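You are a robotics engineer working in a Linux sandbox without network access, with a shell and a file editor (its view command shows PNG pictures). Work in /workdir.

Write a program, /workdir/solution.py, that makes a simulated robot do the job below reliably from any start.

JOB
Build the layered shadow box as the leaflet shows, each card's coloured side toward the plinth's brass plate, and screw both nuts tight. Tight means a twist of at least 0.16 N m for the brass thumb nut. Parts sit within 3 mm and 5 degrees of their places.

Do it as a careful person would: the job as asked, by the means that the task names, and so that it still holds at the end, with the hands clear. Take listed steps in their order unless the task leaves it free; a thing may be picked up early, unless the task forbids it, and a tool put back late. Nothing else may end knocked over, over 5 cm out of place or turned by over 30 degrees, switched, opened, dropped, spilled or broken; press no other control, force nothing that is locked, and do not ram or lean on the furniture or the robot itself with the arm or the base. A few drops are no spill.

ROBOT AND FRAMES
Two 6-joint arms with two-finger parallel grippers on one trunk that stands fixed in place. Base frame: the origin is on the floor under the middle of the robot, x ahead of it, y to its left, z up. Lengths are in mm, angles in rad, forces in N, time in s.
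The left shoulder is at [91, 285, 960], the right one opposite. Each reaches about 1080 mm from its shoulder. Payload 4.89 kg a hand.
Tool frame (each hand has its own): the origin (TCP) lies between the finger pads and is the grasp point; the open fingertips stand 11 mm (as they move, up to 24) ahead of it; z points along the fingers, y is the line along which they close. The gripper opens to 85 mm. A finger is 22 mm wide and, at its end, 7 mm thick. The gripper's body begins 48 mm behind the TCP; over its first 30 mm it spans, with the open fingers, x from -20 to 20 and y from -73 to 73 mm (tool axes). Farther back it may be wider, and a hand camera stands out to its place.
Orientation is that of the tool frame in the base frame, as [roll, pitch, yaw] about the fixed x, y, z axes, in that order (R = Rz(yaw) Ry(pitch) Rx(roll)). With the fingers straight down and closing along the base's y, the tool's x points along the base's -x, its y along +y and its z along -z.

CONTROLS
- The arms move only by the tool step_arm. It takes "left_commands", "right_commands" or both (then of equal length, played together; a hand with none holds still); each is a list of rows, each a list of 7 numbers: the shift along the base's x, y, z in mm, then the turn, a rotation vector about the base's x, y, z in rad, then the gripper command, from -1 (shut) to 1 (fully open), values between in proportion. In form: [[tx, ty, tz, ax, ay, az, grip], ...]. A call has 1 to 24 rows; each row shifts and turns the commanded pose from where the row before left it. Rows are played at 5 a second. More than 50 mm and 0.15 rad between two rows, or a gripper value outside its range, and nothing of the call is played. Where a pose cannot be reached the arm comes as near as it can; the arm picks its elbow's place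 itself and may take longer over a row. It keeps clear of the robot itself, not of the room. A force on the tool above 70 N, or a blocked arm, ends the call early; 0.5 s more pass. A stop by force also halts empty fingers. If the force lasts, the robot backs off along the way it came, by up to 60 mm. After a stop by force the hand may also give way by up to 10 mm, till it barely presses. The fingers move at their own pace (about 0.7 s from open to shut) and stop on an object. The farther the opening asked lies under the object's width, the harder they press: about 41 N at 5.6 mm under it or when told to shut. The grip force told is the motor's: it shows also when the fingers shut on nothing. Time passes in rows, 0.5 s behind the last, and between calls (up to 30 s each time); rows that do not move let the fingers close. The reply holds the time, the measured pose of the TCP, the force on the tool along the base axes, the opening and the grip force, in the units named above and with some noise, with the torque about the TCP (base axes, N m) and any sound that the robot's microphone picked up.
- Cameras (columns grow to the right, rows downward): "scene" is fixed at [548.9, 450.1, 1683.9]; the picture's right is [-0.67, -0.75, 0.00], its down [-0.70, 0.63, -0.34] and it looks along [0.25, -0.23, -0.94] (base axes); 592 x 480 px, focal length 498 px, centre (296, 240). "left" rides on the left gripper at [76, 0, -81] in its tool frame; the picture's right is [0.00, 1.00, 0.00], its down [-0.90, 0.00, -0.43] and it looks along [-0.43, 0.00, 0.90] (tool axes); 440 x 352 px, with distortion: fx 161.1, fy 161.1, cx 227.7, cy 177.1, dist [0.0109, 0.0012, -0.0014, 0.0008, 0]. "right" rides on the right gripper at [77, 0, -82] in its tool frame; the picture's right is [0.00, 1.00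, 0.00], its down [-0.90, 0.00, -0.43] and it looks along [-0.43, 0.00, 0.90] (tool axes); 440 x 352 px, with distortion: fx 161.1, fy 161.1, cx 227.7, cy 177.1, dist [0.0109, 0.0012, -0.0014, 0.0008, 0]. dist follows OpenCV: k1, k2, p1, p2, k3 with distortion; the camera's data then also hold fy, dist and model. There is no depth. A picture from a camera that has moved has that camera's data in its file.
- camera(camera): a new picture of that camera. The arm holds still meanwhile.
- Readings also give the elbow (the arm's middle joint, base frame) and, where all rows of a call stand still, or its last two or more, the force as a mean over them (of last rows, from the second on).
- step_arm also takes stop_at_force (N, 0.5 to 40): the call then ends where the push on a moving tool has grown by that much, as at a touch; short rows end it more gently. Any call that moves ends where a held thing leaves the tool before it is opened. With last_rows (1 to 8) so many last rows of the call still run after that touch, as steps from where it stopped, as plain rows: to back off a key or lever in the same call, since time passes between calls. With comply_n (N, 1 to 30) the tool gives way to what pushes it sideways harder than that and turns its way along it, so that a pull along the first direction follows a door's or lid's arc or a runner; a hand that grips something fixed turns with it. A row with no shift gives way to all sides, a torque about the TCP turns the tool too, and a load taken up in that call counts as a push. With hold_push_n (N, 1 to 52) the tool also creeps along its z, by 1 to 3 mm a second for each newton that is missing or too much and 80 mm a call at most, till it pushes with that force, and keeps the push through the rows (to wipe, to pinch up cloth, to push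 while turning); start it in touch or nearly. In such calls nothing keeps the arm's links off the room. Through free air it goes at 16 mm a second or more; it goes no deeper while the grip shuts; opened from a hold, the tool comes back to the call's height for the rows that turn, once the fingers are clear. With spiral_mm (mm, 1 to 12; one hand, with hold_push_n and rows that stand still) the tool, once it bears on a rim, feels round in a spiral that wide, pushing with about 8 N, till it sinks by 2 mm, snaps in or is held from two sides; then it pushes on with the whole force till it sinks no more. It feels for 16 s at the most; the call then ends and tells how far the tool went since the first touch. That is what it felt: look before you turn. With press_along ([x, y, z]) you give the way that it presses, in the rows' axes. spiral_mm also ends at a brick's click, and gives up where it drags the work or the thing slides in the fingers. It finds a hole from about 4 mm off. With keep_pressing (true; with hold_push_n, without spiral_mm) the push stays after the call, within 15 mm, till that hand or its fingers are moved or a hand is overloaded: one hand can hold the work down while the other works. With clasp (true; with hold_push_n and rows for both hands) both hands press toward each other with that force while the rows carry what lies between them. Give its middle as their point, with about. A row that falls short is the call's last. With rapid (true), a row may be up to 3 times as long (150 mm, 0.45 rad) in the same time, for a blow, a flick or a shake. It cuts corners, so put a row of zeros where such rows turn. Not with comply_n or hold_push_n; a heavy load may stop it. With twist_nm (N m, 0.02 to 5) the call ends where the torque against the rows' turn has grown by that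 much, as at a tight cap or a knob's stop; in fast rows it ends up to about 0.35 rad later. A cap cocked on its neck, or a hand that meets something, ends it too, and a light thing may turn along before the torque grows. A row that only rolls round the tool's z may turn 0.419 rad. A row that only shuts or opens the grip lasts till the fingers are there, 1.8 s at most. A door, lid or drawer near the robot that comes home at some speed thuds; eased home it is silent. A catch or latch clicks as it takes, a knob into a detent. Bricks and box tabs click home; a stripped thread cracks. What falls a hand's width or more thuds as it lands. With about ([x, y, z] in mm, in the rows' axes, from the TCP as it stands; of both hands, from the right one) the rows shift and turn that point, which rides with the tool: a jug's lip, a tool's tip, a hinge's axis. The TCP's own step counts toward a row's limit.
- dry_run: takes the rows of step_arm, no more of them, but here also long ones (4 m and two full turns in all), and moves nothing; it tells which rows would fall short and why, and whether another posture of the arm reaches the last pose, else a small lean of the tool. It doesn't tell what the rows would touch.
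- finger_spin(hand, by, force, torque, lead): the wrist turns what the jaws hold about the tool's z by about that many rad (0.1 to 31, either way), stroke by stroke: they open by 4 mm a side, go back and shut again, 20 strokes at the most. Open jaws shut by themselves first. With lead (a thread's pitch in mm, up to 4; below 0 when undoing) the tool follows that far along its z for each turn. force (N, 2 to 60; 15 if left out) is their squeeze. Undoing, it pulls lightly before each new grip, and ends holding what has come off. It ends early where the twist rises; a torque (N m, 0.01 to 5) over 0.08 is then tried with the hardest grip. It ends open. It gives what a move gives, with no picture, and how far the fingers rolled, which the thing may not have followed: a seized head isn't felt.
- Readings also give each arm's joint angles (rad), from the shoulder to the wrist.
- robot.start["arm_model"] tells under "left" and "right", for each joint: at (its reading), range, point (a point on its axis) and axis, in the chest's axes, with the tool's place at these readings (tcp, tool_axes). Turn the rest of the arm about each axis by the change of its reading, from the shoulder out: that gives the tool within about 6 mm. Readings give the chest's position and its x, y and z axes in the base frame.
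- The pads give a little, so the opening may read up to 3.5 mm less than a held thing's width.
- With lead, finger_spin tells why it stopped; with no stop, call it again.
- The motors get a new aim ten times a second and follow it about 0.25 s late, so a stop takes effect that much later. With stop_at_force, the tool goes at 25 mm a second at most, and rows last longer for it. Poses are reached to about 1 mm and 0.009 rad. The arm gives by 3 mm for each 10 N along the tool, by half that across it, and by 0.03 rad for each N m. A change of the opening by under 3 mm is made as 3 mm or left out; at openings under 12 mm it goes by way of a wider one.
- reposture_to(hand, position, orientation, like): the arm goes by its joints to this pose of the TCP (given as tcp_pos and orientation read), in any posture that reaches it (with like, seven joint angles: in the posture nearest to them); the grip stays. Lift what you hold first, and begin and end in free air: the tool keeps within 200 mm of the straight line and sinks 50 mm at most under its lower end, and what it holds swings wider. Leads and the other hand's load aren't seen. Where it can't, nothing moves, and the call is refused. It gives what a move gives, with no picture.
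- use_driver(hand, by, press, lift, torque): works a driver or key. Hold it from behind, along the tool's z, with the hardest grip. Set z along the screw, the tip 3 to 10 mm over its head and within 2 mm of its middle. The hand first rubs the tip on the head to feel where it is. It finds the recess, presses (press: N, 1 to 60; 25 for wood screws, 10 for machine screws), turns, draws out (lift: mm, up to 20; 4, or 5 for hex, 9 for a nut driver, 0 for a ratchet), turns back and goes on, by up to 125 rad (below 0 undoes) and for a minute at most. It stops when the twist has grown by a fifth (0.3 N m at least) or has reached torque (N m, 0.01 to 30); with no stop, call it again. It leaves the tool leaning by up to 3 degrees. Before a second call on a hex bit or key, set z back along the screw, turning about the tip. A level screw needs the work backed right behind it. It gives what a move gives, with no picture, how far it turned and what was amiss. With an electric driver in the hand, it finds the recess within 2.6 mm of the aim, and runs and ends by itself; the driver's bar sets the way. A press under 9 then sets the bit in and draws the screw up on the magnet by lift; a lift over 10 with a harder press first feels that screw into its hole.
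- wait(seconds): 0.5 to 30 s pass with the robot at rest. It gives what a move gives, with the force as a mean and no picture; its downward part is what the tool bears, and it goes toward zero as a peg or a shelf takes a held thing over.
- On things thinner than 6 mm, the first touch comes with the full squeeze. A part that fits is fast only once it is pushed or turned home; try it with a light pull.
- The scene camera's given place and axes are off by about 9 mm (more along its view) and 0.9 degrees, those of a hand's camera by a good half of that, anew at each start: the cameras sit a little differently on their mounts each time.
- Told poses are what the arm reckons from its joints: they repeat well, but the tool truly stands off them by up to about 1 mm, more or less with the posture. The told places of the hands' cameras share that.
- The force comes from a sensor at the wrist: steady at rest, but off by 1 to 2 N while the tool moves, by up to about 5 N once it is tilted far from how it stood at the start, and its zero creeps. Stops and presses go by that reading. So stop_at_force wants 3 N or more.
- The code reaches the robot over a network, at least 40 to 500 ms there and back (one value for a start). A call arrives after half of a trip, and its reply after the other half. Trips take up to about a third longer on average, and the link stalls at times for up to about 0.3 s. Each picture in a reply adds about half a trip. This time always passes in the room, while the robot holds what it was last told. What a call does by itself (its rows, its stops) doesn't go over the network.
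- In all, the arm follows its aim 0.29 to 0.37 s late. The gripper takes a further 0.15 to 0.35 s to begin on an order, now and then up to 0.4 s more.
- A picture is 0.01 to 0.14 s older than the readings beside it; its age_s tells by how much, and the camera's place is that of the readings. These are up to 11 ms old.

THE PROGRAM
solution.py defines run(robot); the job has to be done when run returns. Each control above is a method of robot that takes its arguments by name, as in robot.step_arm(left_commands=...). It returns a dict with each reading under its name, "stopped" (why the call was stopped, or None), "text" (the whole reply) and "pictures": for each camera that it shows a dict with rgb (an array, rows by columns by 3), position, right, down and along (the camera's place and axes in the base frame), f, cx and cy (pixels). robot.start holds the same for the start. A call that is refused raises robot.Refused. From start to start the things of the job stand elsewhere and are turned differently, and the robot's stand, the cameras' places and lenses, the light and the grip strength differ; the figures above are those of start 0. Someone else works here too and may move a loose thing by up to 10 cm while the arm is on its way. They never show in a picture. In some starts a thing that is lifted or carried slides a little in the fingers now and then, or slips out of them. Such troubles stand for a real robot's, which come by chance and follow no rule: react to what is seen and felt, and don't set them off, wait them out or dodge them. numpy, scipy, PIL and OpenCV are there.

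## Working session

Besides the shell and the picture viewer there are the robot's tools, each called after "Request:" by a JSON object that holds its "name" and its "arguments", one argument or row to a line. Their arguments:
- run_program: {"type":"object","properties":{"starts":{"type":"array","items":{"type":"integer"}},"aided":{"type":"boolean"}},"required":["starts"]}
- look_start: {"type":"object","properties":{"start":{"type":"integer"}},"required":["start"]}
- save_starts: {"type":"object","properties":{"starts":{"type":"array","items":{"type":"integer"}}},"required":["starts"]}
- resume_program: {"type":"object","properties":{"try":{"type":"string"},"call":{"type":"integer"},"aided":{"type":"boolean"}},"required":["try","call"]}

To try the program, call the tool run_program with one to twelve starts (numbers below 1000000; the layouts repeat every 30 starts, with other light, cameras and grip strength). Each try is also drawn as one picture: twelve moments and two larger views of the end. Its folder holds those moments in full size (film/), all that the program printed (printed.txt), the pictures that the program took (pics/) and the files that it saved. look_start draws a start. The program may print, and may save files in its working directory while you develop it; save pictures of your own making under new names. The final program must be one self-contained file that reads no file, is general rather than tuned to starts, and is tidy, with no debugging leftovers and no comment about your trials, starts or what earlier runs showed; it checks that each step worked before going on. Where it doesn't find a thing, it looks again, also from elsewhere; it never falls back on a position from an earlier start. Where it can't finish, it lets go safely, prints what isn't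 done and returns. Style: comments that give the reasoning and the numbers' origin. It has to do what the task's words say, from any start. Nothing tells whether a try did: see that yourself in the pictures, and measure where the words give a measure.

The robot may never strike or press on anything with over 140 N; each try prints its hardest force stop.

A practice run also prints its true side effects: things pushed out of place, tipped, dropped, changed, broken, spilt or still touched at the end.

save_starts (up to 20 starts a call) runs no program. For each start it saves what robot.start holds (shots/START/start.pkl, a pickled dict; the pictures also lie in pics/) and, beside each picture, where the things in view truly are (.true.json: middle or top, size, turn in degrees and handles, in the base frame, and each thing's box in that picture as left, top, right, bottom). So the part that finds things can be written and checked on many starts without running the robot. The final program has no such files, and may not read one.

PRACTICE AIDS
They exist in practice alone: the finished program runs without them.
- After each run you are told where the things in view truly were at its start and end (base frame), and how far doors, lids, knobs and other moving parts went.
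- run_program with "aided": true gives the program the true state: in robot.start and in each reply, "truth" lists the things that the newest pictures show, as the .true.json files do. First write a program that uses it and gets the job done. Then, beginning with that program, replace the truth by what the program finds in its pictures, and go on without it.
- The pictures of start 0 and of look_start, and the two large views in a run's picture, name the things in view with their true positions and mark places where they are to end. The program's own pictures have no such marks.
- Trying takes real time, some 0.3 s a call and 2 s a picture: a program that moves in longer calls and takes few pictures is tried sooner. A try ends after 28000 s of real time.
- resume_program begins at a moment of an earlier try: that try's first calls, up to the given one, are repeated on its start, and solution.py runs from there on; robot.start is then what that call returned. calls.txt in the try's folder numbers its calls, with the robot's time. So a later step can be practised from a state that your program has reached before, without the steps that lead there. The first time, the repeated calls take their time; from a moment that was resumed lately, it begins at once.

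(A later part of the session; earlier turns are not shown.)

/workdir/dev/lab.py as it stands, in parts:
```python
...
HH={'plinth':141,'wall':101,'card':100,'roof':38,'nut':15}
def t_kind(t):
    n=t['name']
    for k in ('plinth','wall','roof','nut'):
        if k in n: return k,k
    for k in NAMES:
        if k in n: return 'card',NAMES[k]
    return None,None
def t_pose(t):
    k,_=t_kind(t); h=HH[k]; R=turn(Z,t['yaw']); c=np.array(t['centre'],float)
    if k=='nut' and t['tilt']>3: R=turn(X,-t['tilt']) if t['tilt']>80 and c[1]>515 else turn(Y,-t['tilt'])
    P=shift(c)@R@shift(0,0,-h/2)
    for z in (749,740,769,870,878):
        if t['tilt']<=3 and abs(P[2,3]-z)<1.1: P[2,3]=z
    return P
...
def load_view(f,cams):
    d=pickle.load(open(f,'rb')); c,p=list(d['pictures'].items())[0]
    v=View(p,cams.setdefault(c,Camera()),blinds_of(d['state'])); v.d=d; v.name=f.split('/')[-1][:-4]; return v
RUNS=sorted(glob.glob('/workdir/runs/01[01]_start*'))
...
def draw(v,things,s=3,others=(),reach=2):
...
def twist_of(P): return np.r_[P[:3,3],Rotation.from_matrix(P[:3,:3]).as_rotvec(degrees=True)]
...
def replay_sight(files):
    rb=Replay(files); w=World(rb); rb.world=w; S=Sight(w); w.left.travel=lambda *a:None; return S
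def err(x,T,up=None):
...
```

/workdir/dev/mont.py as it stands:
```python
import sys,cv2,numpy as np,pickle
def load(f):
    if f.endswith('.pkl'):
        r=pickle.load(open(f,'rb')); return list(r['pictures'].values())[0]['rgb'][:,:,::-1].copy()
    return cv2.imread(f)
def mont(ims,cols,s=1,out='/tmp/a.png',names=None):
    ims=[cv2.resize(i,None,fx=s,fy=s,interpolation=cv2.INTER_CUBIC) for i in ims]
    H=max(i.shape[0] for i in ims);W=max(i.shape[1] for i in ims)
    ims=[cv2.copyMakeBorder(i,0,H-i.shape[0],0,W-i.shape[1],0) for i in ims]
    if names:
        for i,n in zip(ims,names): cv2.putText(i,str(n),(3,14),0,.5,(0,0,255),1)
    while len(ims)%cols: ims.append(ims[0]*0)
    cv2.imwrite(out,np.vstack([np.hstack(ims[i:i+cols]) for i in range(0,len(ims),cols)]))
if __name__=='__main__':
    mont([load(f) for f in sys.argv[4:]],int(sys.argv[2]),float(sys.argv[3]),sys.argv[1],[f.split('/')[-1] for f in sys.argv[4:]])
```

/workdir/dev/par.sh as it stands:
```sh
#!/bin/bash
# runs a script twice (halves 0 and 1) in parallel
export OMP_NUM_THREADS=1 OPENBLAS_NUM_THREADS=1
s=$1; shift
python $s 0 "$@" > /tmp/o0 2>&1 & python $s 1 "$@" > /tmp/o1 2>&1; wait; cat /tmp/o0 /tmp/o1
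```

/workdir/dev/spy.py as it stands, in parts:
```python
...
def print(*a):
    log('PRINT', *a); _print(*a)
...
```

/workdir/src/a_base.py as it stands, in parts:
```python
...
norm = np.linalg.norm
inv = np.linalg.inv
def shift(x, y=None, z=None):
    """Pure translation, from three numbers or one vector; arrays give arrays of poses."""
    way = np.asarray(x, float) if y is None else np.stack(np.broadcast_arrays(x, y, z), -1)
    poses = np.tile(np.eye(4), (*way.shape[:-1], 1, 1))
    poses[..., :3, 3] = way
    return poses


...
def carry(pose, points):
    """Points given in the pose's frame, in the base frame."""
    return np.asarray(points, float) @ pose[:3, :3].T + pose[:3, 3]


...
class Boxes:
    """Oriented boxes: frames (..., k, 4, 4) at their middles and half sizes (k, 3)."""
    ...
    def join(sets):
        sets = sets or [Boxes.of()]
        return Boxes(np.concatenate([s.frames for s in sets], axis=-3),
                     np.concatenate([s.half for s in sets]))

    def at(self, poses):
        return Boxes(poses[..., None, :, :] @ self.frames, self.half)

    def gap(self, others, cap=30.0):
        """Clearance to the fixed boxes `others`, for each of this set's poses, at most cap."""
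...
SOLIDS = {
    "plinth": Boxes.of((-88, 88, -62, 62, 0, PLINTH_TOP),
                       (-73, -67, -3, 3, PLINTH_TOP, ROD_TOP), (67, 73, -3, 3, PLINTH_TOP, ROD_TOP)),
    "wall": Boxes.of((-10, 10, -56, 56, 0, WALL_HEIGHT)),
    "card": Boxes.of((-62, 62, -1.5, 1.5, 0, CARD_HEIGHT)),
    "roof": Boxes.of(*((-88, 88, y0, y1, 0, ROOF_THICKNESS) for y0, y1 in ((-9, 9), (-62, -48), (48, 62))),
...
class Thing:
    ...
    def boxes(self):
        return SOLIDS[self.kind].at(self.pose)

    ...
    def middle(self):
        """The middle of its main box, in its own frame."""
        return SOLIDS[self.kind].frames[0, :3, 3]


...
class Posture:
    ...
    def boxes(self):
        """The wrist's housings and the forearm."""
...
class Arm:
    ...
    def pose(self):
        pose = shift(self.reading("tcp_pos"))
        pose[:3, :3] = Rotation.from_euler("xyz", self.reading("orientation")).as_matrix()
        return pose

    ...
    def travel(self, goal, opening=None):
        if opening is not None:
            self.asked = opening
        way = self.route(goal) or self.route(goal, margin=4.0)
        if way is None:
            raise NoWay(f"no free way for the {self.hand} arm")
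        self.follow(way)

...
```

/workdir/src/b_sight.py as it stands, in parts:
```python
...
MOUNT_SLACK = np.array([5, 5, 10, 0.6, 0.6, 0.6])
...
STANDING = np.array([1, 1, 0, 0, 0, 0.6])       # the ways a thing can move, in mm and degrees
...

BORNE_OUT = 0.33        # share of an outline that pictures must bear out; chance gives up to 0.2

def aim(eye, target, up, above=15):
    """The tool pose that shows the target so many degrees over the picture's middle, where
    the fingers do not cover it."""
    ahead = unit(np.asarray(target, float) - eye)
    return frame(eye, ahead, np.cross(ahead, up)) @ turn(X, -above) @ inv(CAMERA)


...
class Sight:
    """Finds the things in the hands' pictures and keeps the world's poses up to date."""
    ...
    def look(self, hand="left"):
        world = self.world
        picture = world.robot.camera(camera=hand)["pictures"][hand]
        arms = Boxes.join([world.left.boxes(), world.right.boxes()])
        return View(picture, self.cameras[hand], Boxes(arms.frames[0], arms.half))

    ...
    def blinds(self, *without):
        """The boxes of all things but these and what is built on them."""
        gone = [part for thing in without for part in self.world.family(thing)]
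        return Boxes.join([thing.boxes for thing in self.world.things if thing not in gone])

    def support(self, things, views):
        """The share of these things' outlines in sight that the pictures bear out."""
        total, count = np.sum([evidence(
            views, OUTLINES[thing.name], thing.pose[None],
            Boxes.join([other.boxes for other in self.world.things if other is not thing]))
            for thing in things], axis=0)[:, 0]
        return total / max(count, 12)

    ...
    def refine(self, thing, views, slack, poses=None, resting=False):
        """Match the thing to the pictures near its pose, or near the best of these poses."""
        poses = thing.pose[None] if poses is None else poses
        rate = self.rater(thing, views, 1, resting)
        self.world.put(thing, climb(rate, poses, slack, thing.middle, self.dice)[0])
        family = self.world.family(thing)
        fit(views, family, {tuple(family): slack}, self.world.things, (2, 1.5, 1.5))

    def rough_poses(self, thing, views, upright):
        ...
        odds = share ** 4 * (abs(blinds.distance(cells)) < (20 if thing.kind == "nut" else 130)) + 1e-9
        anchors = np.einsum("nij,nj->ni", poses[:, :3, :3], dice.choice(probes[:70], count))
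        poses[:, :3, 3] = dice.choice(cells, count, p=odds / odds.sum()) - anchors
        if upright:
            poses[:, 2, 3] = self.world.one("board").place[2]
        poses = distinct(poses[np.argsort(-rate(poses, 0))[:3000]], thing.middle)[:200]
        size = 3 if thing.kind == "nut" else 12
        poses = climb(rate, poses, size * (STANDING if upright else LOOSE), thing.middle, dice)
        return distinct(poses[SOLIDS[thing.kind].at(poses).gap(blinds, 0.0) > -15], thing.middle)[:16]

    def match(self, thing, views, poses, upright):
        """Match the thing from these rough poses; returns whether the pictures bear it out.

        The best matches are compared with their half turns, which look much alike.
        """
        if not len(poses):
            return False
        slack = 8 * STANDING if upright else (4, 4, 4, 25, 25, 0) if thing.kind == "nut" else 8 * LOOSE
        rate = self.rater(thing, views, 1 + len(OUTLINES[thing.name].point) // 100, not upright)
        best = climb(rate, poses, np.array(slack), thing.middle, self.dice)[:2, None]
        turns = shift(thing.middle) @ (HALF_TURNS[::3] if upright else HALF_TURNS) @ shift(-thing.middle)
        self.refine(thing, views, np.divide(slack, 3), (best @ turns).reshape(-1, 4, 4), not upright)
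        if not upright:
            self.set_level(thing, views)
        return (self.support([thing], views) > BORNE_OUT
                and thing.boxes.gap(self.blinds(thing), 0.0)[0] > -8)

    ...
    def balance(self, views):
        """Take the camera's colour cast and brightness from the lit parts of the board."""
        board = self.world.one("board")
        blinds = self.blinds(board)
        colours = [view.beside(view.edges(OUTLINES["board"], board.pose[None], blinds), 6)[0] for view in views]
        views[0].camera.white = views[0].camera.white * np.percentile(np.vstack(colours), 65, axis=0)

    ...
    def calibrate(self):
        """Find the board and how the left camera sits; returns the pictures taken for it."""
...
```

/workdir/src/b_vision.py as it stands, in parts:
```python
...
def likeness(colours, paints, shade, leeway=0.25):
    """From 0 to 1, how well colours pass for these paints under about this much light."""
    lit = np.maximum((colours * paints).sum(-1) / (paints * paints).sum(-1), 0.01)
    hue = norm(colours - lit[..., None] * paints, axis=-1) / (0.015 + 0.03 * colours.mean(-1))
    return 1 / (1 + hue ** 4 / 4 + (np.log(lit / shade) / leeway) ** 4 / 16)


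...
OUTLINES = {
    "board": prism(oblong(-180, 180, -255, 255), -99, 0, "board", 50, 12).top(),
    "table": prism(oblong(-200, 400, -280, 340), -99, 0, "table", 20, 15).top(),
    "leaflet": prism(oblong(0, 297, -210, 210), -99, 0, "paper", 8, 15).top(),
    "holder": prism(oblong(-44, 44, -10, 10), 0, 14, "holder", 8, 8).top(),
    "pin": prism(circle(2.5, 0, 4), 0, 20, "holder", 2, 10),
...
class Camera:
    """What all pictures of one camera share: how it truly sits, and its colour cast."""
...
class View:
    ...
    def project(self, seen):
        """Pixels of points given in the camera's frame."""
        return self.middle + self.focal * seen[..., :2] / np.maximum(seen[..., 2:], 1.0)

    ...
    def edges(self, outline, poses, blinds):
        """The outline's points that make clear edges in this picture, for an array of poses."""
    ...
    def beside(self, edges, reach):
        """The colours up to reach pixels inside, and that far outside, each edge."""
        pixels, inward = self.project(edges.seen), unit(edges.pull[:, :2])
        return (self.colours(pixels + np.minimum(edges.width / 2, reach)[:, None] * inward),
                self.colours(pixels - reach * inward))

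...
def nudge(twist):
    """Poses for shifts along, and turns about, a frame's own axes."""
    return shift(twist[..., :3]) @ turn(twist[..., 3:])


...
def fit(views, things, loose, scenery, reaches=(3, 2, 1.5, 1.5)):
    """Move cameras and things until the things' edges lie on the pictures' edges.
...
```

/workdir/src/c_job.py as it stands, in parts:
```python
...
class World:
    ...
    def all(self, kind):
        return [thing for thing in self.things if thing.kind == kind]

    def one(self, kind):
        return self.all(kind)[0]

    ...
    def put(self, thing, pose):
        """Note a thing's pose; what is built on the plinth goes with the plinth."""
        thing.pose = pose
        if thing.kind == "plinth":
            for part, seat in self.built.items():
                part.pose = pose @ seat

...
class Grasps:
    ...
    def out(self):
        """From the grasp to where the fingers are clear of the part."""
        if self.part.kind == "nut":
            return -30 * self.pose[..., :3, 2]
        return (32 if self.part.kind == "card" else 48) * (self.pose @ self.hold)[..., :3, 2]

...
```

```bash
cd /workdir; grep -h -E "## (inhand|slip)|!! t=" runs/011_start*/log.txt | cut -c1-170 | head -70; ls runs/011_start38 | head -70 | tr '\n' ' '
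```

```text
  !! t=396.1 roof expected [855. 255. 870.] is [864.0, 255.0, 907.0] -90.0 20
  ## inhand t 417.3 nut off(tool) [-1.1  0.3  2. ] tilt 1 vs 0.2 tcp [679.3 253.7 803.9]
  !! t=441.5 roof expected [855. 255. 870.] is [956.0, 248.0, 813.0] -90.0 63
  ## slip wall call t 84.6..86.3 from [719.1  73.  890.1] at [725.5 119.6 924.5] stopped in row 4 (left hand): the held thing left the tool; the commanded pose is now the
  !! t=92.5 wall expected [719.1  72.7 789.1] is [663.0, 91.0, 774.0] -91.0 90
  ## inhand t 583.7 nut off(tool) [-0.   0.5  0.1] tilt 38 vs 42.1 tcp [588.1 395.2 797. ]
  ## inhand t 585.8 nut off(tool) [0.2 1.1 1.7] tilt 5 vs 0.1 tcp [675.2 304.8 805.9]
  ## inhand t 45.2 wall off(tool) [-0.4  0.1  5.1] tilt 1 vs 0.3 tcp [905.5 372.2 998.6]
  ## inhand t 46.8 wall off(tool) [ 0.7 -0.1  1.1] tilt 1 vs 0.3 tcp [ 904.4  371.8 1003.7]
  ## inhand t 183.4 pink card off(tool) [-2.4  0.9  0.3] tilt 0 vs 0.2 tcp [786.6 321.3 994.4]
  ## inhand t 187.5 pink card off(tool) [0.1 0.5 0.5] tilt 0 vs 0.3 tcp [810.2 320.5 986.4]
  ## inhand t 226.1 purple card off(tool) [-2.9  0.3 -0.5] tilt 1 vs 0.3 tcp [ 796.5  362.5 1033.7]
  ## inhand t 231.2 purple card off(tool) [ 0.7 -0.4 -0.1] tilt 1 vs 0.1 tcp [823.7 323.6 987.5]
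  ## inhand t 315.4 green card off(tool) [-2.5 -0.1 -0.4] tilt 1 vs 0.2 tcp [852.9 323.2 986.7]
  ## inhand t 317.5 green card off(tool) [ 0.7 -0.7  0.3] tilt 1 vs 0.2 tcp [852.3 322.  985.7]
  ## inhand t 393.4 clear pane off(tool) [-2.1  0.4 -0.2] tilt 0 vs 0.3 tcp [ 876.4  284.7 1004.9]
  !! t=462.1 roof expected [838. 320. 870.] is [838.0, 321.0, 893.0] 87.0 0
  ## inhand t 517.4 nut off(tool) [ 0.1  1.3 -0.4] tilt 2 vs 0.2 tcp [843.1 389.8 924.4]
  ## inhand t 213.7 blue card off(tool) [ 2.9 -0.2  9.6] tilt 3 vs 3.7 tcp [919.8  83.4 882.1]
  ## inhand t 218.9 blue card off(tool) [-0.4 -0.4 -0.4] tilt 1 vs 0.4 tcp [853.8 264.4 996.1]
  ## slip clear pane call t 296.1..297.8 from [860.6  76.3 856.5] at [860.7  76.4 882.1] stopped in row 4 (left hand): the held thing left the tool; the commanded pose is
  ## inhand t 361.9 roof off(tool) [ 0.  -0.1  4.3] tilt 1 vs 0.1 tcp [852.9 260.  937.5]
  ## inhand t 363.4 roof off(tool) [-0.4  0.1  0. ] tilt 1 vs 0.5 tcp [853.3 258.5 941.5]
  ## inhand t 45.4 wall off(tool) [-0.4 -0.3  6.4] tilt 1 vs 0.4 tcp [803.7 237.2 998.9]
  ## inhand t 47.1 wall off(tool) [-0.3 -0.3  0.6] tilt 0 vs 0.1 tcp [ 802.8  237.3 1005.5]
  !! t=105.5 plinth expected [865.  256.  750.3] is [868.0, 256.0, 820.0] -92.0 0
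  ## inhand t 179.7 purple card off(tool) [-1.4  0.   4. ] tilt 0 vs 0.1 tcp [868.9 352.2 987.1]
  ## inhand t 181.6 purple card off(tool) [ 0.7 -0.   0. ] tilt 0 vs 0.1 tcp [868.9 353.6 991. ]
  ## slip green card call t 238.4..240.0 from [859.7 534.3 857. ] at [859.4 534.5 883.2] stopped in row 4 (left hand): the held thing left the tool; the commanded pose is
  ## inhand t 593.3 nut off(tool) [-0.1  0.1  1.1] tilt 46 vs 48.1 tcp [587.7 548.3 795.8]
  ## inhand t 595.9 nut off(tool) [0.5 0.2 1.1] tilt 4 vs 0.1 tcp [675.6 354.9 805.6]
  ## inhand t 206.7 purple card off(tool) [-1.9 -0.2  5.8] tilt 0 vs 0.3 tcp [868.3 249.7 986.3]
  ## inhand t 208.8 purple card off(tool) [ 0.5 -0.2  0.6] tilt 0 vs 0.2 tcp [869.  250.5 992.7]
  ## slip black card call t 299.5..302.2 from [720.2 432.3 882.8] at [826.8 249.6 985.7] stopped in row 10 (left hand): the held thing left the tool; the commanded pose i
  !! t=309.1 black card expected [720.5 437.3 775.6] is [781.0, 261.0, 799.0] -90.0 1
  ## inhand t 426.9 nut off(tool) [-0.1 -1.  -0. ] tilt 2 vs 7.5 tcp [956.3 409.  804.1]
  ## inhand t 433.3 nut off(tool) [0.6 0.  0.5] tilt 5 vs 0.3 tcp [621.9 267.9 828.7]
  !! t=636.4 plinth expected [855. 255. 749.] is [859.0, 259.0, 820.0] -86.0 0
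  !! t=636.4 wall expected [855. 188. 769.] is [863.0, 192.0, 819.0] 94.0 0
  !! t=636.4 wall expected [855. 322. 769.] is [855.0, 325.0, 819.0] -86.0 0
  !! t=636.4 yellow card expected [897. 255. 769.] is [901.0, 260.0, 819.0] -87.0 0
  !! t=636.4 pink card expected [883. 255. 769.] is [888.0, 260.0, 819.0] -86.0 0
  !! t=636.4 purple card expected [869. 255. 769.] is [873.0, 259.0, 819.0] -86.0 0
  !! t=636.4 blue card expected [855. 255. 769.] is [859.0, 259.0, 819.0] -86.0 0
  !! t=636.4 green card expected [841. 255. 769.] is [846.0, 257.0, 819.0] -86.0 0
  !! t=636.4 black card expected [827. 255. 769.] is [831.0, 256.0, 819.0] -86.0 0
  !! t=636.4 clear pane expected [813. 255. 769.] is [817.0, 256.0, 819.0] -86.0 0
  !! t=636.4 roof expected [855. 255. 870.] is [860.0, 258.0, 889.0] -86.0 0
  !! t=636.4 nut expected [855. 325. 878.] is [855.0, 328.0, 885.0] 41.0 0
  !! t=837.0 pink card expected [886.9 261.  769. ] is [888.0, 258.0, 819.0] -86.0 0
  ## inhand t 43.5 wall off(tool) [ 1.5 -0.2  6.5] tilt 2 vs 0.3 tcp [854.8 322.3 998. ]
  ## inhand t 44.9 wall off(tool) [1.1 0.2 0.4] tilt 1 vs 0.5 tcp [ 856.2  321.6 1004.4]
  ## inhand t 89.2 wall off(tool) [-1.1 -0.5 -0.3] tilt 6 vs 1.2 tcp [884.2 372.4 860.2]
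  !! t=95.6 plinth expected [887.1 305.8 754. ] is [896.0, 305.0, 820.0] -88.0 0
  !! t=95.6 wall expected [886.  372.7 774.2] is [894.0, 372.0, 819.0] -88.0 0
000_over_left.pkl 001_survey_left.pkl 002_survey_left.pkl 003_survey_left.pkl 004_survey_left.pkl 005_survey_left.pkl 006_confirm_wall_left.pkl 007_hover_wall_left.pkl 008_seated_wall_left.pkl 009_confirm_wall_left.pkl 010_hover_wall_left.pkl 011_seated_wall_left.pkl 012_confirm_card_left.pkl 013_hover_card_left.pkl 014_hover_card_right.pkl 015_seated_card_left.pkl 016_confirm_card_left.pkl 017_hover_card_left.pkl 018_hover_card_right.pkl 019_seated_card_left.pkl 020_confirm_card_left.pkl 021_hover_card_left.pkl 022_hover_card_right.pkl 023_seated_card_left.pkl 024_confirm_card_left.pkl 025_hover_card_left.pkl 026_hover_card_right.pkl 027_seated_card_left.pkl 028_confirm_card_left.pkl 029_hover_card_left.pkl 030_hover_card_right.pkl 031_seated_card_left.pkl 032_confirm_card_left.pkl 033_hover_card_left.pkl 034_hover_card_right.pkl 035_seated_card_left.pkl 036_confirm_card_left.pkl 037_hover_card_left.pkl 038_hover_card_right.pkl 039_seated_card_left.pkl 040_confirm_roof_left.pkl 041_hover_roof_left.pkl 042_seated_roof_left.pkl 043_again_nut_left.pkl 044_again_nut_left.pkl 045_confirm_nut_left.pkl 046_again_nut_left.pkl 047_confirm_nut_left.pkl 048_hover_nut_left.pkl 049_seated_nut_left.pkl 050_confirm_nut_left.pkl 051_again_nut_left.pkl 052_confirm_nut_left.pkl 053_hover_nut_left.pkl 054_seated_nut_left.pkl calls.txt film film.png log.txt pics printed.txt solution.py 
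```

```bash
cd /workdir/runs/011_start48; ls *.pkl | sed -n 7,60p | tr '\n' ' '; python ../../dev/mont.py /tmp/a.png 4 1.0 006_* 007_* 008_* 024_* 025_* 026_* 027_* $(ls *confirm_roof*|head -1) $(ls *hover_roof*|head -1) $(ls *seated_roof*|head -1) $(ls *hover_nut*|head -1) $(ls *seated_nut*|head -1)
```

```text
006_confirm_wall_left.pkl 007_hover_wall_left.pkl 008_hover_wall_left.pkl 009_seated_wall_left.pkl 010_confirm_wall_left.pkl 011_again_plinth_left.pkl 012_confirm_wall_left.pkl 013_hover_wall_left.pkl 014_seated_wall_left.pkl 015_confirm_card_left.pkl 016_hover_card_left.pkl 017_hover_card_right.pkl 018_seated_card_left.pkl 019_confirm_card_left.pkl 020_hover_card_left.pkl 021_hover_card_right.pkl 022_seated_card_left.pkl 023_confirm_card_left.pkl 024_hover_card_left.pkl 025_hover_card_right.pkl 026_seated_card_left.pkl 027_confirm_card_left.pkl 028_hover_card_left.pkl 029_hover_card_right.pkl 030_seated_card_left.pkl 031_confirm_card_left.pkl 032_hover_card_left.pkl 033_hover_card_right.pkl 034_seated_card_left.pkl 035_confirm_card_left.pkl 036_hover_card_left.pkl 037_hover_card_right.pkl 038_seated_card_left.pkl 039_confirm_card_left.pkl 040_hover_card_left.pkl 041_hover_card_right.pkl 042_seated_card_left.pkl 043_confirm_roof_left.pkl 044_hover_roof_left.pkl 045_seated_roof_left.pkl 046_again_nut_left.pkl 047_again_nut_left.pkl 048_confirm_nut_left.pkl 049_again_nut_left.pkl 050_confirm_nut_left.pkl 051_again_nut_left.pkl 052_confirm_nut_left.pkl 053_hover_nut_left.pkl 054_seated_nut_left.pkl 055_confirm_nut_left.pkl 056_again_nut_left.pkl 057_confirm_nut_left.pkl 058_hover_nut_left.pkl 059_seated_nut_left.pkl 
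```

View /tmp/a.png

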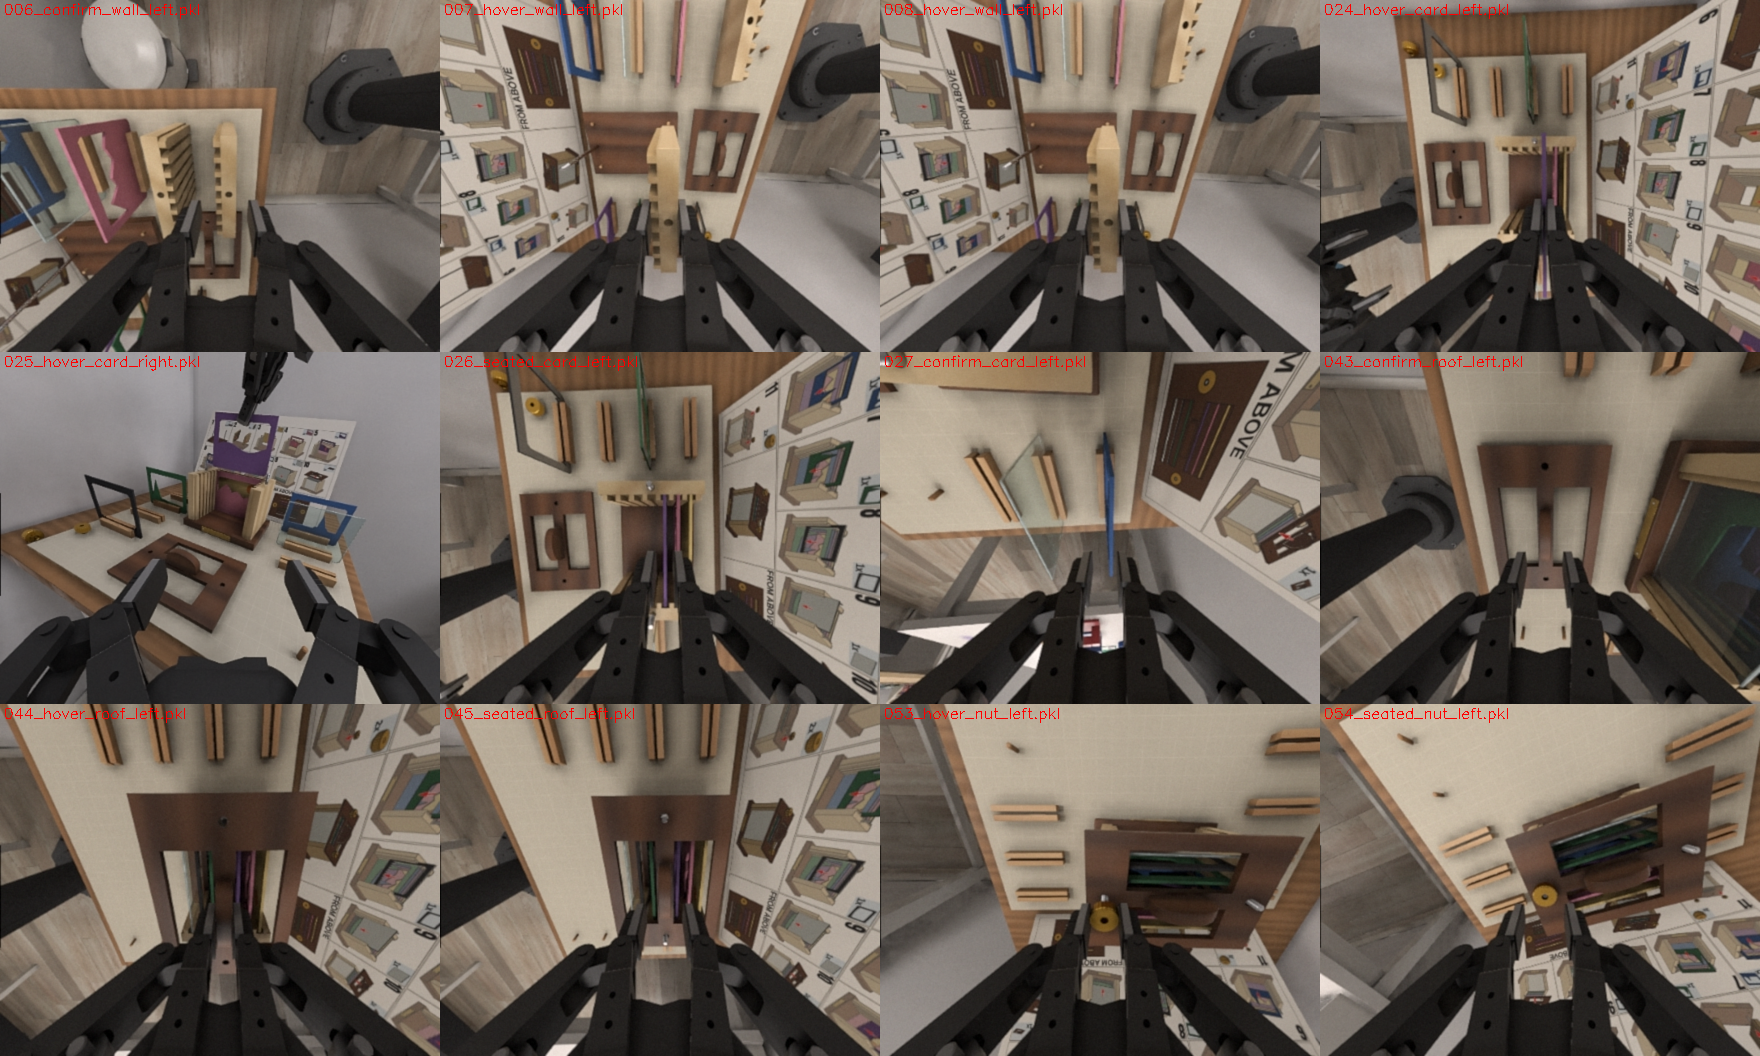

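```bash
cd /workdir; python - <<'EOF'
p='src/b_sight.py'; s=open(p).read()
s=s.replace('''    def support(self, things, views):
''','''    def overlap(self, thing, poses):
        """How deep the thing would sink into others in these poses; its own stand apart."""
        stands = self.world.all({"wall": "pin", "card": "holder"}.get(thing.kind))
        return -SOLIDS[thing.kind].at(poses).gap(self.blinds(thing, *stands), 0.0)

    def support(self, things, views):
''')
s=s.replace("poses[SOLIDS[thing.kind].at(poses).gap(blinds, 0.0) > -15]","poses[self.overlap(thing, poses) < 15]")
s=s.replace('''        return (self.support([thing], views) > BORNE_OUT
                and thing.boxes.gap(self.blinds(thing), 0.0)[0] > -8)''','''        return self.support([thing], views) > BORNE_OUT and self.overlap(thing, thing.pose[None])[0] < 8''')
s+='''
    # -- keeping track

    def watch(self):
        """Put the right camera where it sees the cards from the front, and find how it sits."""
        world, camera = self.world, self.cameras["right"]
        plinth = world.one("plinth")
        world.right.travel(aim(plinth.place + (-320, -110, 190), plinth.place + (0, 0, 130), Z, 20))
        views, fits = [self.look("right")], []
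        fixed = [thing for thing in world.things if thing.kind != "nut"]
        for guess in range(5):
            camera.pose = nudge(min(guess, 1) * MOUNT_SLACK * self.dice.normal(size=6))
            self.balance(views)
            fit(views, fixed, {(camera,): MOUNT_SLACK}, world.things, (8, 6, 4, 3, 2, 1.5))
            self.balance(views)
            fits.append((self.support(fixed, views), camera.pose))
        camera.pose = max(fits, key=lambda option: option[0])[1]

    def views_of(self, part):
        """The left camera has a card edge-on, so the right one has to look at it too."""
        return [self.look(hand) for hand in (("left", "right") if part.kind == "card" else ("left",))]

    def track_plinth(self, views):
        """Follow small shifts of the plinth; returns whether it is about where it was."""
        world, plinth = self.world, self.world.one("plinth")
        family, before = world.family(plinth), plinth.pose
        fit(views, family, {tuple(family): 3 * STANDING}, world.things, (5, 3, 2, 1.5, 1.5))
        if self.support(family, views) > BORNE_OUT:
            return True
        world.put(plinth, before)
        return False

    def confirm(self, part):
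        """Whether the part, seen from just over the fingers, is still where it was."""
        views, before = [self.look()], part.pose
        if part in self.world.built:
            found = self.track_plinth(views)
        else:
            # A card's foot stays in its holder, but it may lean by 4 degrees.
            slack = (1, 0.5, 0, 1.5, 0, 0.3) if part.kind == "card" else 1.5 * STANDING
            self.refine(part, views, np.array(slack))
            found = self.support([part], views) > BORNE_OUT
        return found

    def check_load(self):
        """See where the plinth stands, and how far the load has slid in the fingers."""
        arm = self.world.left
        load, views = arm.load, self.views_of(arm.load)
        self.track_plinth(views)
        slides = shift(-np.arange(0, 20, 4)[:, None] * Z) @ load.pose
        self.refine(load, views, np.array(IN_HAND[load.kind]), slides)
        if self.support([load], views) > BORNE_OUT:
            arm.hold = inv(arm.pose) @ load.pose
        load.pose = arm.pose @ arm.hold

    def height_over_seat(self, part):
        """How high a built part stands over its seat, or infinity if it is not seen there."""
        world = self.world
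        views, seat = self.views_of(part), world.built.pop(part)
        self.track_plinth(views)
        home = world.one("plinth").pose @ seat
        self.refine(part, views, np.array([0.5, 0.5, 3, 0.7, 0.7, 0.3]), shift(np.arange(0, 30, 5)[:, None] * Z) @ home)
        height = carry(inv(home) @ part.pose, part.middle)[2] - part.middle[2]
        found = self.support([part], views) > BORNE_OUT
        self.seen=part.pose
        world.built[part], part.pose = seat, home
        return height if found else np.inf
'''
s=s.replace('''BORNE_OUT =''','''# The ways a carried part can move between the pads.
IN_HAND = {"wall": (0.4, 1.5, 3, 1, 0.3, 0.3), "card": (1.5, 0.4, 3, 0.3, 1, 0.3),
           "roof": (1.5, 0.4, 3, 0.3, 1, 0.3), "nut": (1, 1, 2, 2, 2, 0)}

BORNE_OUT =''')
open(p,'w').write(s)
EOF
cat > /tmp/t8.py <<'EOF'
# offline test of confirm / check_load / seated on the aided runs
exec(open('/workdir/dev/lab.py').read())
half=int(sys.argv[1]); only=sys.argv[2:] 
CAL='/tmp/selfcal%d.pkl'%half; cal=pickle.load(open(CAL,'rb')) if os.path.exists(CAL) else {}
rng=np.random.default_rng(1); out=[]
_sup=Sight.support
def sup(s,t,v):
    r=_sup(s,t,v); s.sups.append(r); return r
Sight.support=sup
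for run in RUNS[half::2]:
    files=sorted(glob.glob(run+'/*.pkl')); S=replay_sight(files[:6]); w=S.world; S.sups=[]
    if run not in cal:
        S.calibrate(); cal[run]=(S.cameras['left'].pose,S.cameras['left'].white); pickle.dump(cal,open(CAL,'wb'))
    S.cameras['left'].pose,S.cameras['left'].white=cal[run]; watched=False; w.right.travel=lambda *a:None
    for i,f in enumerate(files):
        tag=f.split('/')[-1][4:-4].split('_')
        if tag[0] not in('confirm','hover','seated') or tag[-1]=='right' or (only and tag[0] not in only): continue
        d=pickle.load(open(f,'rb')); w.readings=d['state']; w.things=[Thing(*t) for t in d['things']]; w.built={}; w.left.load=None
        T=[Thing(t_kind(t)[1],t_kind(t)[0],t_pose(t)) for t in d['truth'] if t_kind(t)[0]]
        pl=w.one('plinth'); tcp=w.left.pose[:3,3]
        part=min(w.all(tag[1]),key=lambda t:norm(carry(t.pose,(0,0,HH[t.kind]))-tcp)+(tag[1]=='card')*5*abs((inv(t.pose)@w.left.pose)[1,3]))
        for t in w.things:
            r=inv(pl.pose)@t.pose
            if t.kind in('wall','card','roof','nut') and abs(r[0,3])<80 and abs(r[1,3])<50 and r[2,3]>15 and not(tag[0]=='hover' and t is part): w.built[t]=r
        w.robot.files=[f]; S.sups=[]
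        if tag[0]=='hover':
            w.left.load=part; w.left.hold=d['hold']
            if tag[1]=='card':
                if not watched:
                    w.robot.files=[files[i+1]]; S.watch(); watched=True; out.append(('watch',run[-2:],'',np.array(S.sups[:5]),twist_of(S.cameras['right'].pose))); S.sups=[]
                w.robot.files=[f,files[i+1]]
        if tag[0]!='confirm' or part in w.built: w.put(pl,pl.pose@nudge(rng.normal(size=6)*STANDING*1.5))
        else: part.pose=part.pose@nudge(rng.normal(size=6)*STANDING*(1,.3 if part.kind=='card' else 1,0,0,0,.3))
        t0=time.time()
        if tag[0]=='confirm': r=S.confirm(part)
        elif tag[0]=='hover': r=S.check_load()
        else:
            S.views_of=lambda p:[S.look()]; r=S.height_over_seat(part); del S.views_of; part.pose=S.seen
        out.append((tag[0]+' '+part.name,run[-2:],f.split('/')[-1][:3],np.array(S.sups),err(part,T,(0,0,HH[part.kind]/2)),err(pl,T),r,time.time()-t0))
pickle.dump(out,open('/tmp/t8_%d.pkl'%half,'wb'))
EOF
cat > /tmp/r8.py <<'EOF'
import pickle,numpy as np,collections,sys
np.set_printoptions(precision=2,suppress=True,linewidth=200)
O=sum((pickle.load(open('/tmp/t8_%d.pkl'%h,'rb')) for h in(0,1)),[]); G=collections.defaultdict(list)
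for o in O:
    if o[0]=='watch':
        if 'w' in sys.argv: print(*o)
    elif o[4] is not None: G[o[0]].append(o)
for k in sorted(G):
    g=G[k]; e=np.array([o[4] for o in g]); s=np.array([o[3][-1] for o in g]); p=np.array([o[3][0] for o in g]); pe=np.array([o[5] for o in g if o[5] is not None])
    print(f"{k:20s} n{len(g):3d} sup {s.min():.2f} {np.median(s):.2f} med|e| {np.median(abs(e),0).round(1)} max {abs(e).max(0).round(1)}",'' if k[0]=='c' else f"pl {p.min():.2f} {np.median(p):.2f} {abs(pe).max(0)[[0,1,5]].round(1)}",f"{np.mean([o[7] for o in g]):.1f}s")
EOF
time dev/par.sh /tmp/t8.py; python /tmp/r8.py w
```

```text
watch t0  [0.64 0.65 0.64 0.65 0.1 ] [-3.67  2.13 -1.97 -0.47 -0.01 -0.1 ]
watch 31  [0.65 0.65 0.65 0.65 0.11] [-2.55  4.09 -1.44 -0.23  0.25  0.51]
watch 38  [0.69 0.69 0.69 0.69 0.69] [ 7.85 -5.08 22.07  0.33  0.09 -0.37]
watch 43  [0.66 0.66 0.66 0.66 0.66] [ 0.29  0.39 -6.06 -0.01  0.31 -0.12]
watch 48  [0.66 0.66 0.66 0.67 0.66] [ 4.71  0.48  0.84 -0.16 -0.4  -0.17]
watch 51  [0.63 0.63 0.63 0.63 0.63] [-0.23 -2.16  9.33 -0.39  0.64 -0.27]
watch t3  [0.65 0.65 0.65 0.65 0.11] [ -2.47  -0.51 -21.11   0.23  -0.19  -0.15]
watch 47  [0.66 0.66 0.66 0.66 0.1 ] [  2.13   1.2  -13.03  -0.3    0.44  -0.55]
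watch 49  [0.61 0.61 0.61 0.6  0.6 ] [  1.98  -2.47 -12.43  -0.41   0.     0.02]
watch 54  [0.64 0.64 0.1  0.64 0.1 ] [-1.4   2.71 -6.34 -0.33  0.13 -0.25]
watch 58  [0.65 0.65 0.65 0.65 0.65] [-1.01 -4.82  1.5  -0.28  0.35 -0.05]
confirm black card   n 12 sup 0.24 0.51 med|e| [0.4 0.8 0.  0.  0.7 0.1] max [1.6 4.6 0.  0.  2.4 0.6]  0.1s
confirm blue card    n 11 sup 0.11 0.54 med|e| [1.  0.5 0.  0.  0.6 0.3] max [3.  8.7 0.  0.  1.6 0.7]  0.2s
confirm clear pane   n 12 sup 0.59 0.79 med|e| [0.3 1.1 0.  0.  1.1 0.4] max [1.4 4.2 0.  0.  2.4 0.9]  0.2s
confirm green card   n 12 sup 0.16 0.23 med|e| [0.8 0.7 0.  0.  0.7 0.3] max [1.4 3.4 0.  0.  2.1 0.4]  0.1s
confirm nut          n 47 sup 0.00 0.42 med|e| [0.8 0.9 0.  0.  0.  0. ] max [17.  12.8  6.7  0.   4.   0. ]  0.1s
confirm pink card    n 11 sup 0.29 0.36 med|e| [0.6 0.7 0.  0.  0.9 0.1] max [1.8 3.8 0.  0.  2.8 0.8]  0.2s
confirm purple card  n 11 sup 0.21 0.56 med|e| [1.  0.9 0.  0.  0.9 0.3] max [1.7 2.3 0.1 0.  2.5 0.6]  0.1s
confirm roof         n 12 sup 0.09 0.53 med|e| [0.7 0.6 0.  0.  0.  0.1] max [13.5 63.4  0.   0.   0.   0.6]  0.4s
confirm wall         n 35 sup 0.46 0.80 med|e| [1.  0.6 0.  0.  0.  0.2] max [9.  1.7 5.2 0.2 1.2 1.7]  0.1s
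confirm yellow card  n 11 sup 0.18 0.23 med|e| [0.8 0.9 0.  0.  0.8 0.2] max [2.1 3.2 0.  0.  2.8 0.7]  0.1s
hover black card     n 11 sup 0.24 0.66 med|e| [0.5 0.5 0.5 0.2 0.4 0.1] max [1.5 1.3 1.2 0.5 1.3 0.6] pl 0.25 0.48 [2.  1.7 1.2] 0.5s
hover blue card      n 12 sup 0.24 0.47 med|e| [0.3 0.4 0.8 0.3 0.2 0.2] max [ 1.4  4.6 13.8  2.2  0.8  1.1] pl 0.26 0.39 [3.  1.7 0.8] 0.5s
hover clear pane     n 11 sup 0.29 0.51 med|e| [0.4 0.8 1.1 0.3 0.3 0.2] max [ 1.6  9.5 24.7  2.6  0.8  0.7] pl 0.27 0.49 [1.4 2.4 1.5] 0.5s
hover green card     n 12 sup 0.14 0.61 med|e| [0.9 0.5 0.5 0.3 0.4 0.2] max [1.9 1.  1.5 0.5 1.3 0.8] pl 0.25 0.53 [1.1 3.2 1. ] 0.4s
hover nut            n 22 sup 0.45 0.54 med|e| [2.2 0.8 3.  1.5 1.3 0. ] max [5.5 3.  7.1 5.9 6.9 0. ] pl 0.30 0.54 [1.7 3.1 1.2] 0.2s
hover pink card      n 11 sup 0.15 0.69 med|e| [0.3 0.4 0.8 0.1 0.2 0.1] max [0.7 1.  1.8 0.5 1.3 0.8] pl 0.28 0.56 [1.9 1.9 1.2] 0.4s
hover purple card    n 14 sup 0.24 0.71 med|e| [0.7 0.4 0.7 0.3 0.3 0.1] max [1.6 1.1 1.2 0.7 1.1 0.6] pl 0.25 0.53 [2.1 2.5 1.1] 0.4s
hover roof           n 12 sup 0.60 0.63 med|e| [0.5 0.7 1.6 0.3 0.2 0.1] max [1.2 1.6 2.1 1.  0.8 0.8] pl 0.37 0.46 [1.3 3.6 1.3] 0.5s
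hover wall           n 28 sup 0.43 0.57 med|e| [1.4 0.6 8.8 0.4 3.4 0.1] max [ 4.2  2.1 14.2  1.1  5.6  1.2] pl 0.41 0.58 [1.4 2.2 0.3] 0.2s
hover yellow card    n 11 sup 0.13 0.72 med|e| [0.5 0.8 0.8 0.1 0.2 0.3] max [1.8 1.5 1.6 0.8 0.9 0.7] pl 0.31 0.65 [1.4 2.  0.7] 0.4s
seated black card    n 11 sup 0.67 0.75 med|e| [0.5 0.4 1.4 0.7 0.6 0.1] max [1.6 2.5 2.8 2.4 1.3 0.5] pl 0.49 0.59 [1.3 1.4 0.3] 0.2s
seated blue card     n 11 sup 0.37 0.58 med|e| [0.8 1.6 2.  1.4 0.7 0.2] max [1.6 3.  7.9 2.3 2.4 0.7] pl 0.40 0.51 [1.3 2.4 0.4] 0.2s
seated clear pane    n 11 sup 0.71 0.80 med|e| [0.7 2.8 3.5 1.  0.5 0.3] max [ 1.3  4.6 21.8  1.3  1.9  0.9] pl 0.47 0.54 [1.7 1.4 0.4] 0.2s
seated green card    n 11 sup 0.24 0.30 med|e| [1.4 0.2 3.5 0.3 0.8 0.4] max [ 2.   1.6 18.6  1.2  2.   0.9] pl 0.45 0.57 [1.3 1.4 0.4] 0.2s
seated nut           n 21 sup 0.30 0.52 med|e| [0.6 0.7 0.9 0.6 0.5 0. ] max [3.1 2.5 6.  1.4 2.4 0. ] pl 0.33 0.57 [2.4 4.5 2.5] 0.2s
seated pink card     n 11 sup 0.21 0.30 med|e| [0.6 1.5 3.1 0.8 0.6 0.4] max [ 2.   4.1 18.7  1.8  1.6  1.1] pl 0.48 0.53 [0.9 1.8 0.3] 0.2s
seated purple card   n 11 sup 0.62 0.73 med|e| [0.7 0.9 3.3 0.5 0.6 0.1] max [1.5 1.7 4.7 1.1 1.2 0.2] pl 0.42 0.57 [1.  1.3 0.4] 0.2s
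seated roof          n 11 sup 0.47 0.55 med|e| [0.5 0.7 1.6 0.3 0.4 0.2] max [1.6 1.7 5.6 0.7 1.9 0.7] pl 0.39 0.44 [1.3 2.8 0.8] 0.5s
seated wall          n 25 sup 0.57 0.78 med|e| [0.6 0.8 0.4 0.6 0.3 0.3] max [1.9 3.2 2.1 2.1 1.7 0.6] pl 0.44 0.62 [1.5 3.4 0.5] 0.2s
seated yellow card   n 11 sup 0.16 0.23 med|e| [1.2 0.6 4.6 0.8 1.2 0.4] max [ 2.3  3.  12.1  2.4  3.3  0.9] pl 0.61 0.67 [0.9 1.5 0.3] 0.2s
real	1m19.635s
user	2m24.516s
sys	0m3.437s
```

```bash
cd /workdir; cat > /tmp/v1.py <<'EOF'
exec(open('/workdir/dev/lab.py').read())
cal={}
for h in(0,1): cal.update(pickle.load(open('/tmp/selfcal%d.pkl'%h,'rb')))
ims=[]
for run,pat,name in [a.split(':') for a in sys.argv[1:]]:
    run=[r for r in RUNS if r.endswith('start'+run)][0]; f=sorted(glob.glob(run+'/'+pat+'*'))[0]
    c=Camera(); c.pose,c.white=cal[run]; v=load_view(f,{'left':c}); T=[Thing(t_kind(t)[1],t_kind(t)[0],t_pose(t)) for t in v.d['truth'] if t_kind(t)[0]]
    tcp=v.d['state']['left_tcp_pos']; t=min([t for t in T if name in t.name],key=lambda t:norm(t.place-tcp))
    im=draw(v,[t],4,[o for o in T if o is not t]); e=v.edges(OUTLINES[t.name],t.pose[None],Boxes.join([o.boxes for o in T if o is not t])); p=v.project(e.seen); m=((p.min(0)+p.max(0))*2).astype(int)
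    y0=np.clip(m[1]-380,0,im.shape[0]-760); ims.append(im[y0:y0+760,m[0]-150:m[0]+150]); i,o=v.beside(e,2)
    print(name,len(p),np.median(i,0),np.median(e.paint*e.shade[:,None],0),np.median(e.width),likeness(i,e.paint,e.shade).mean())
mont(ims,len(ims))
EOF
python /tmp/v1.py 0:*hover_wall:wall 48:*hover_wall:wall 0:*hover_nut:nut 48:*hover_nut:nut 0:*confirm_card:yellow 0:028:green
```

```text
wall 58 [0.86 0.75 0.63] [0.95 0.86 0.72] 20.10672870601221 0.6157950949326283
wall 57 [0.75 0.64 0.56] [0.95 0.86 0.72] 19.596530615924 0.6600835722192323
nut 21 [0.52 0.42 0.22] [0.79 0.63 0.29] 2.2300429015014096 0.5282732429667467
nut 23 [0.55 0.43 0.2 ] [0.79 0.63 0.29] 2.32086586120694 0.4264300561520411
yellow 72 [0.87 0.79 0.6 ] [1.12 0.99 0.68] 2.2602631435789813 0.3312566197354468
green 60 [0.26 0.4  0.32] [0.27 0.5  0.37] 2.015806511030949 0.26321506130301714
```

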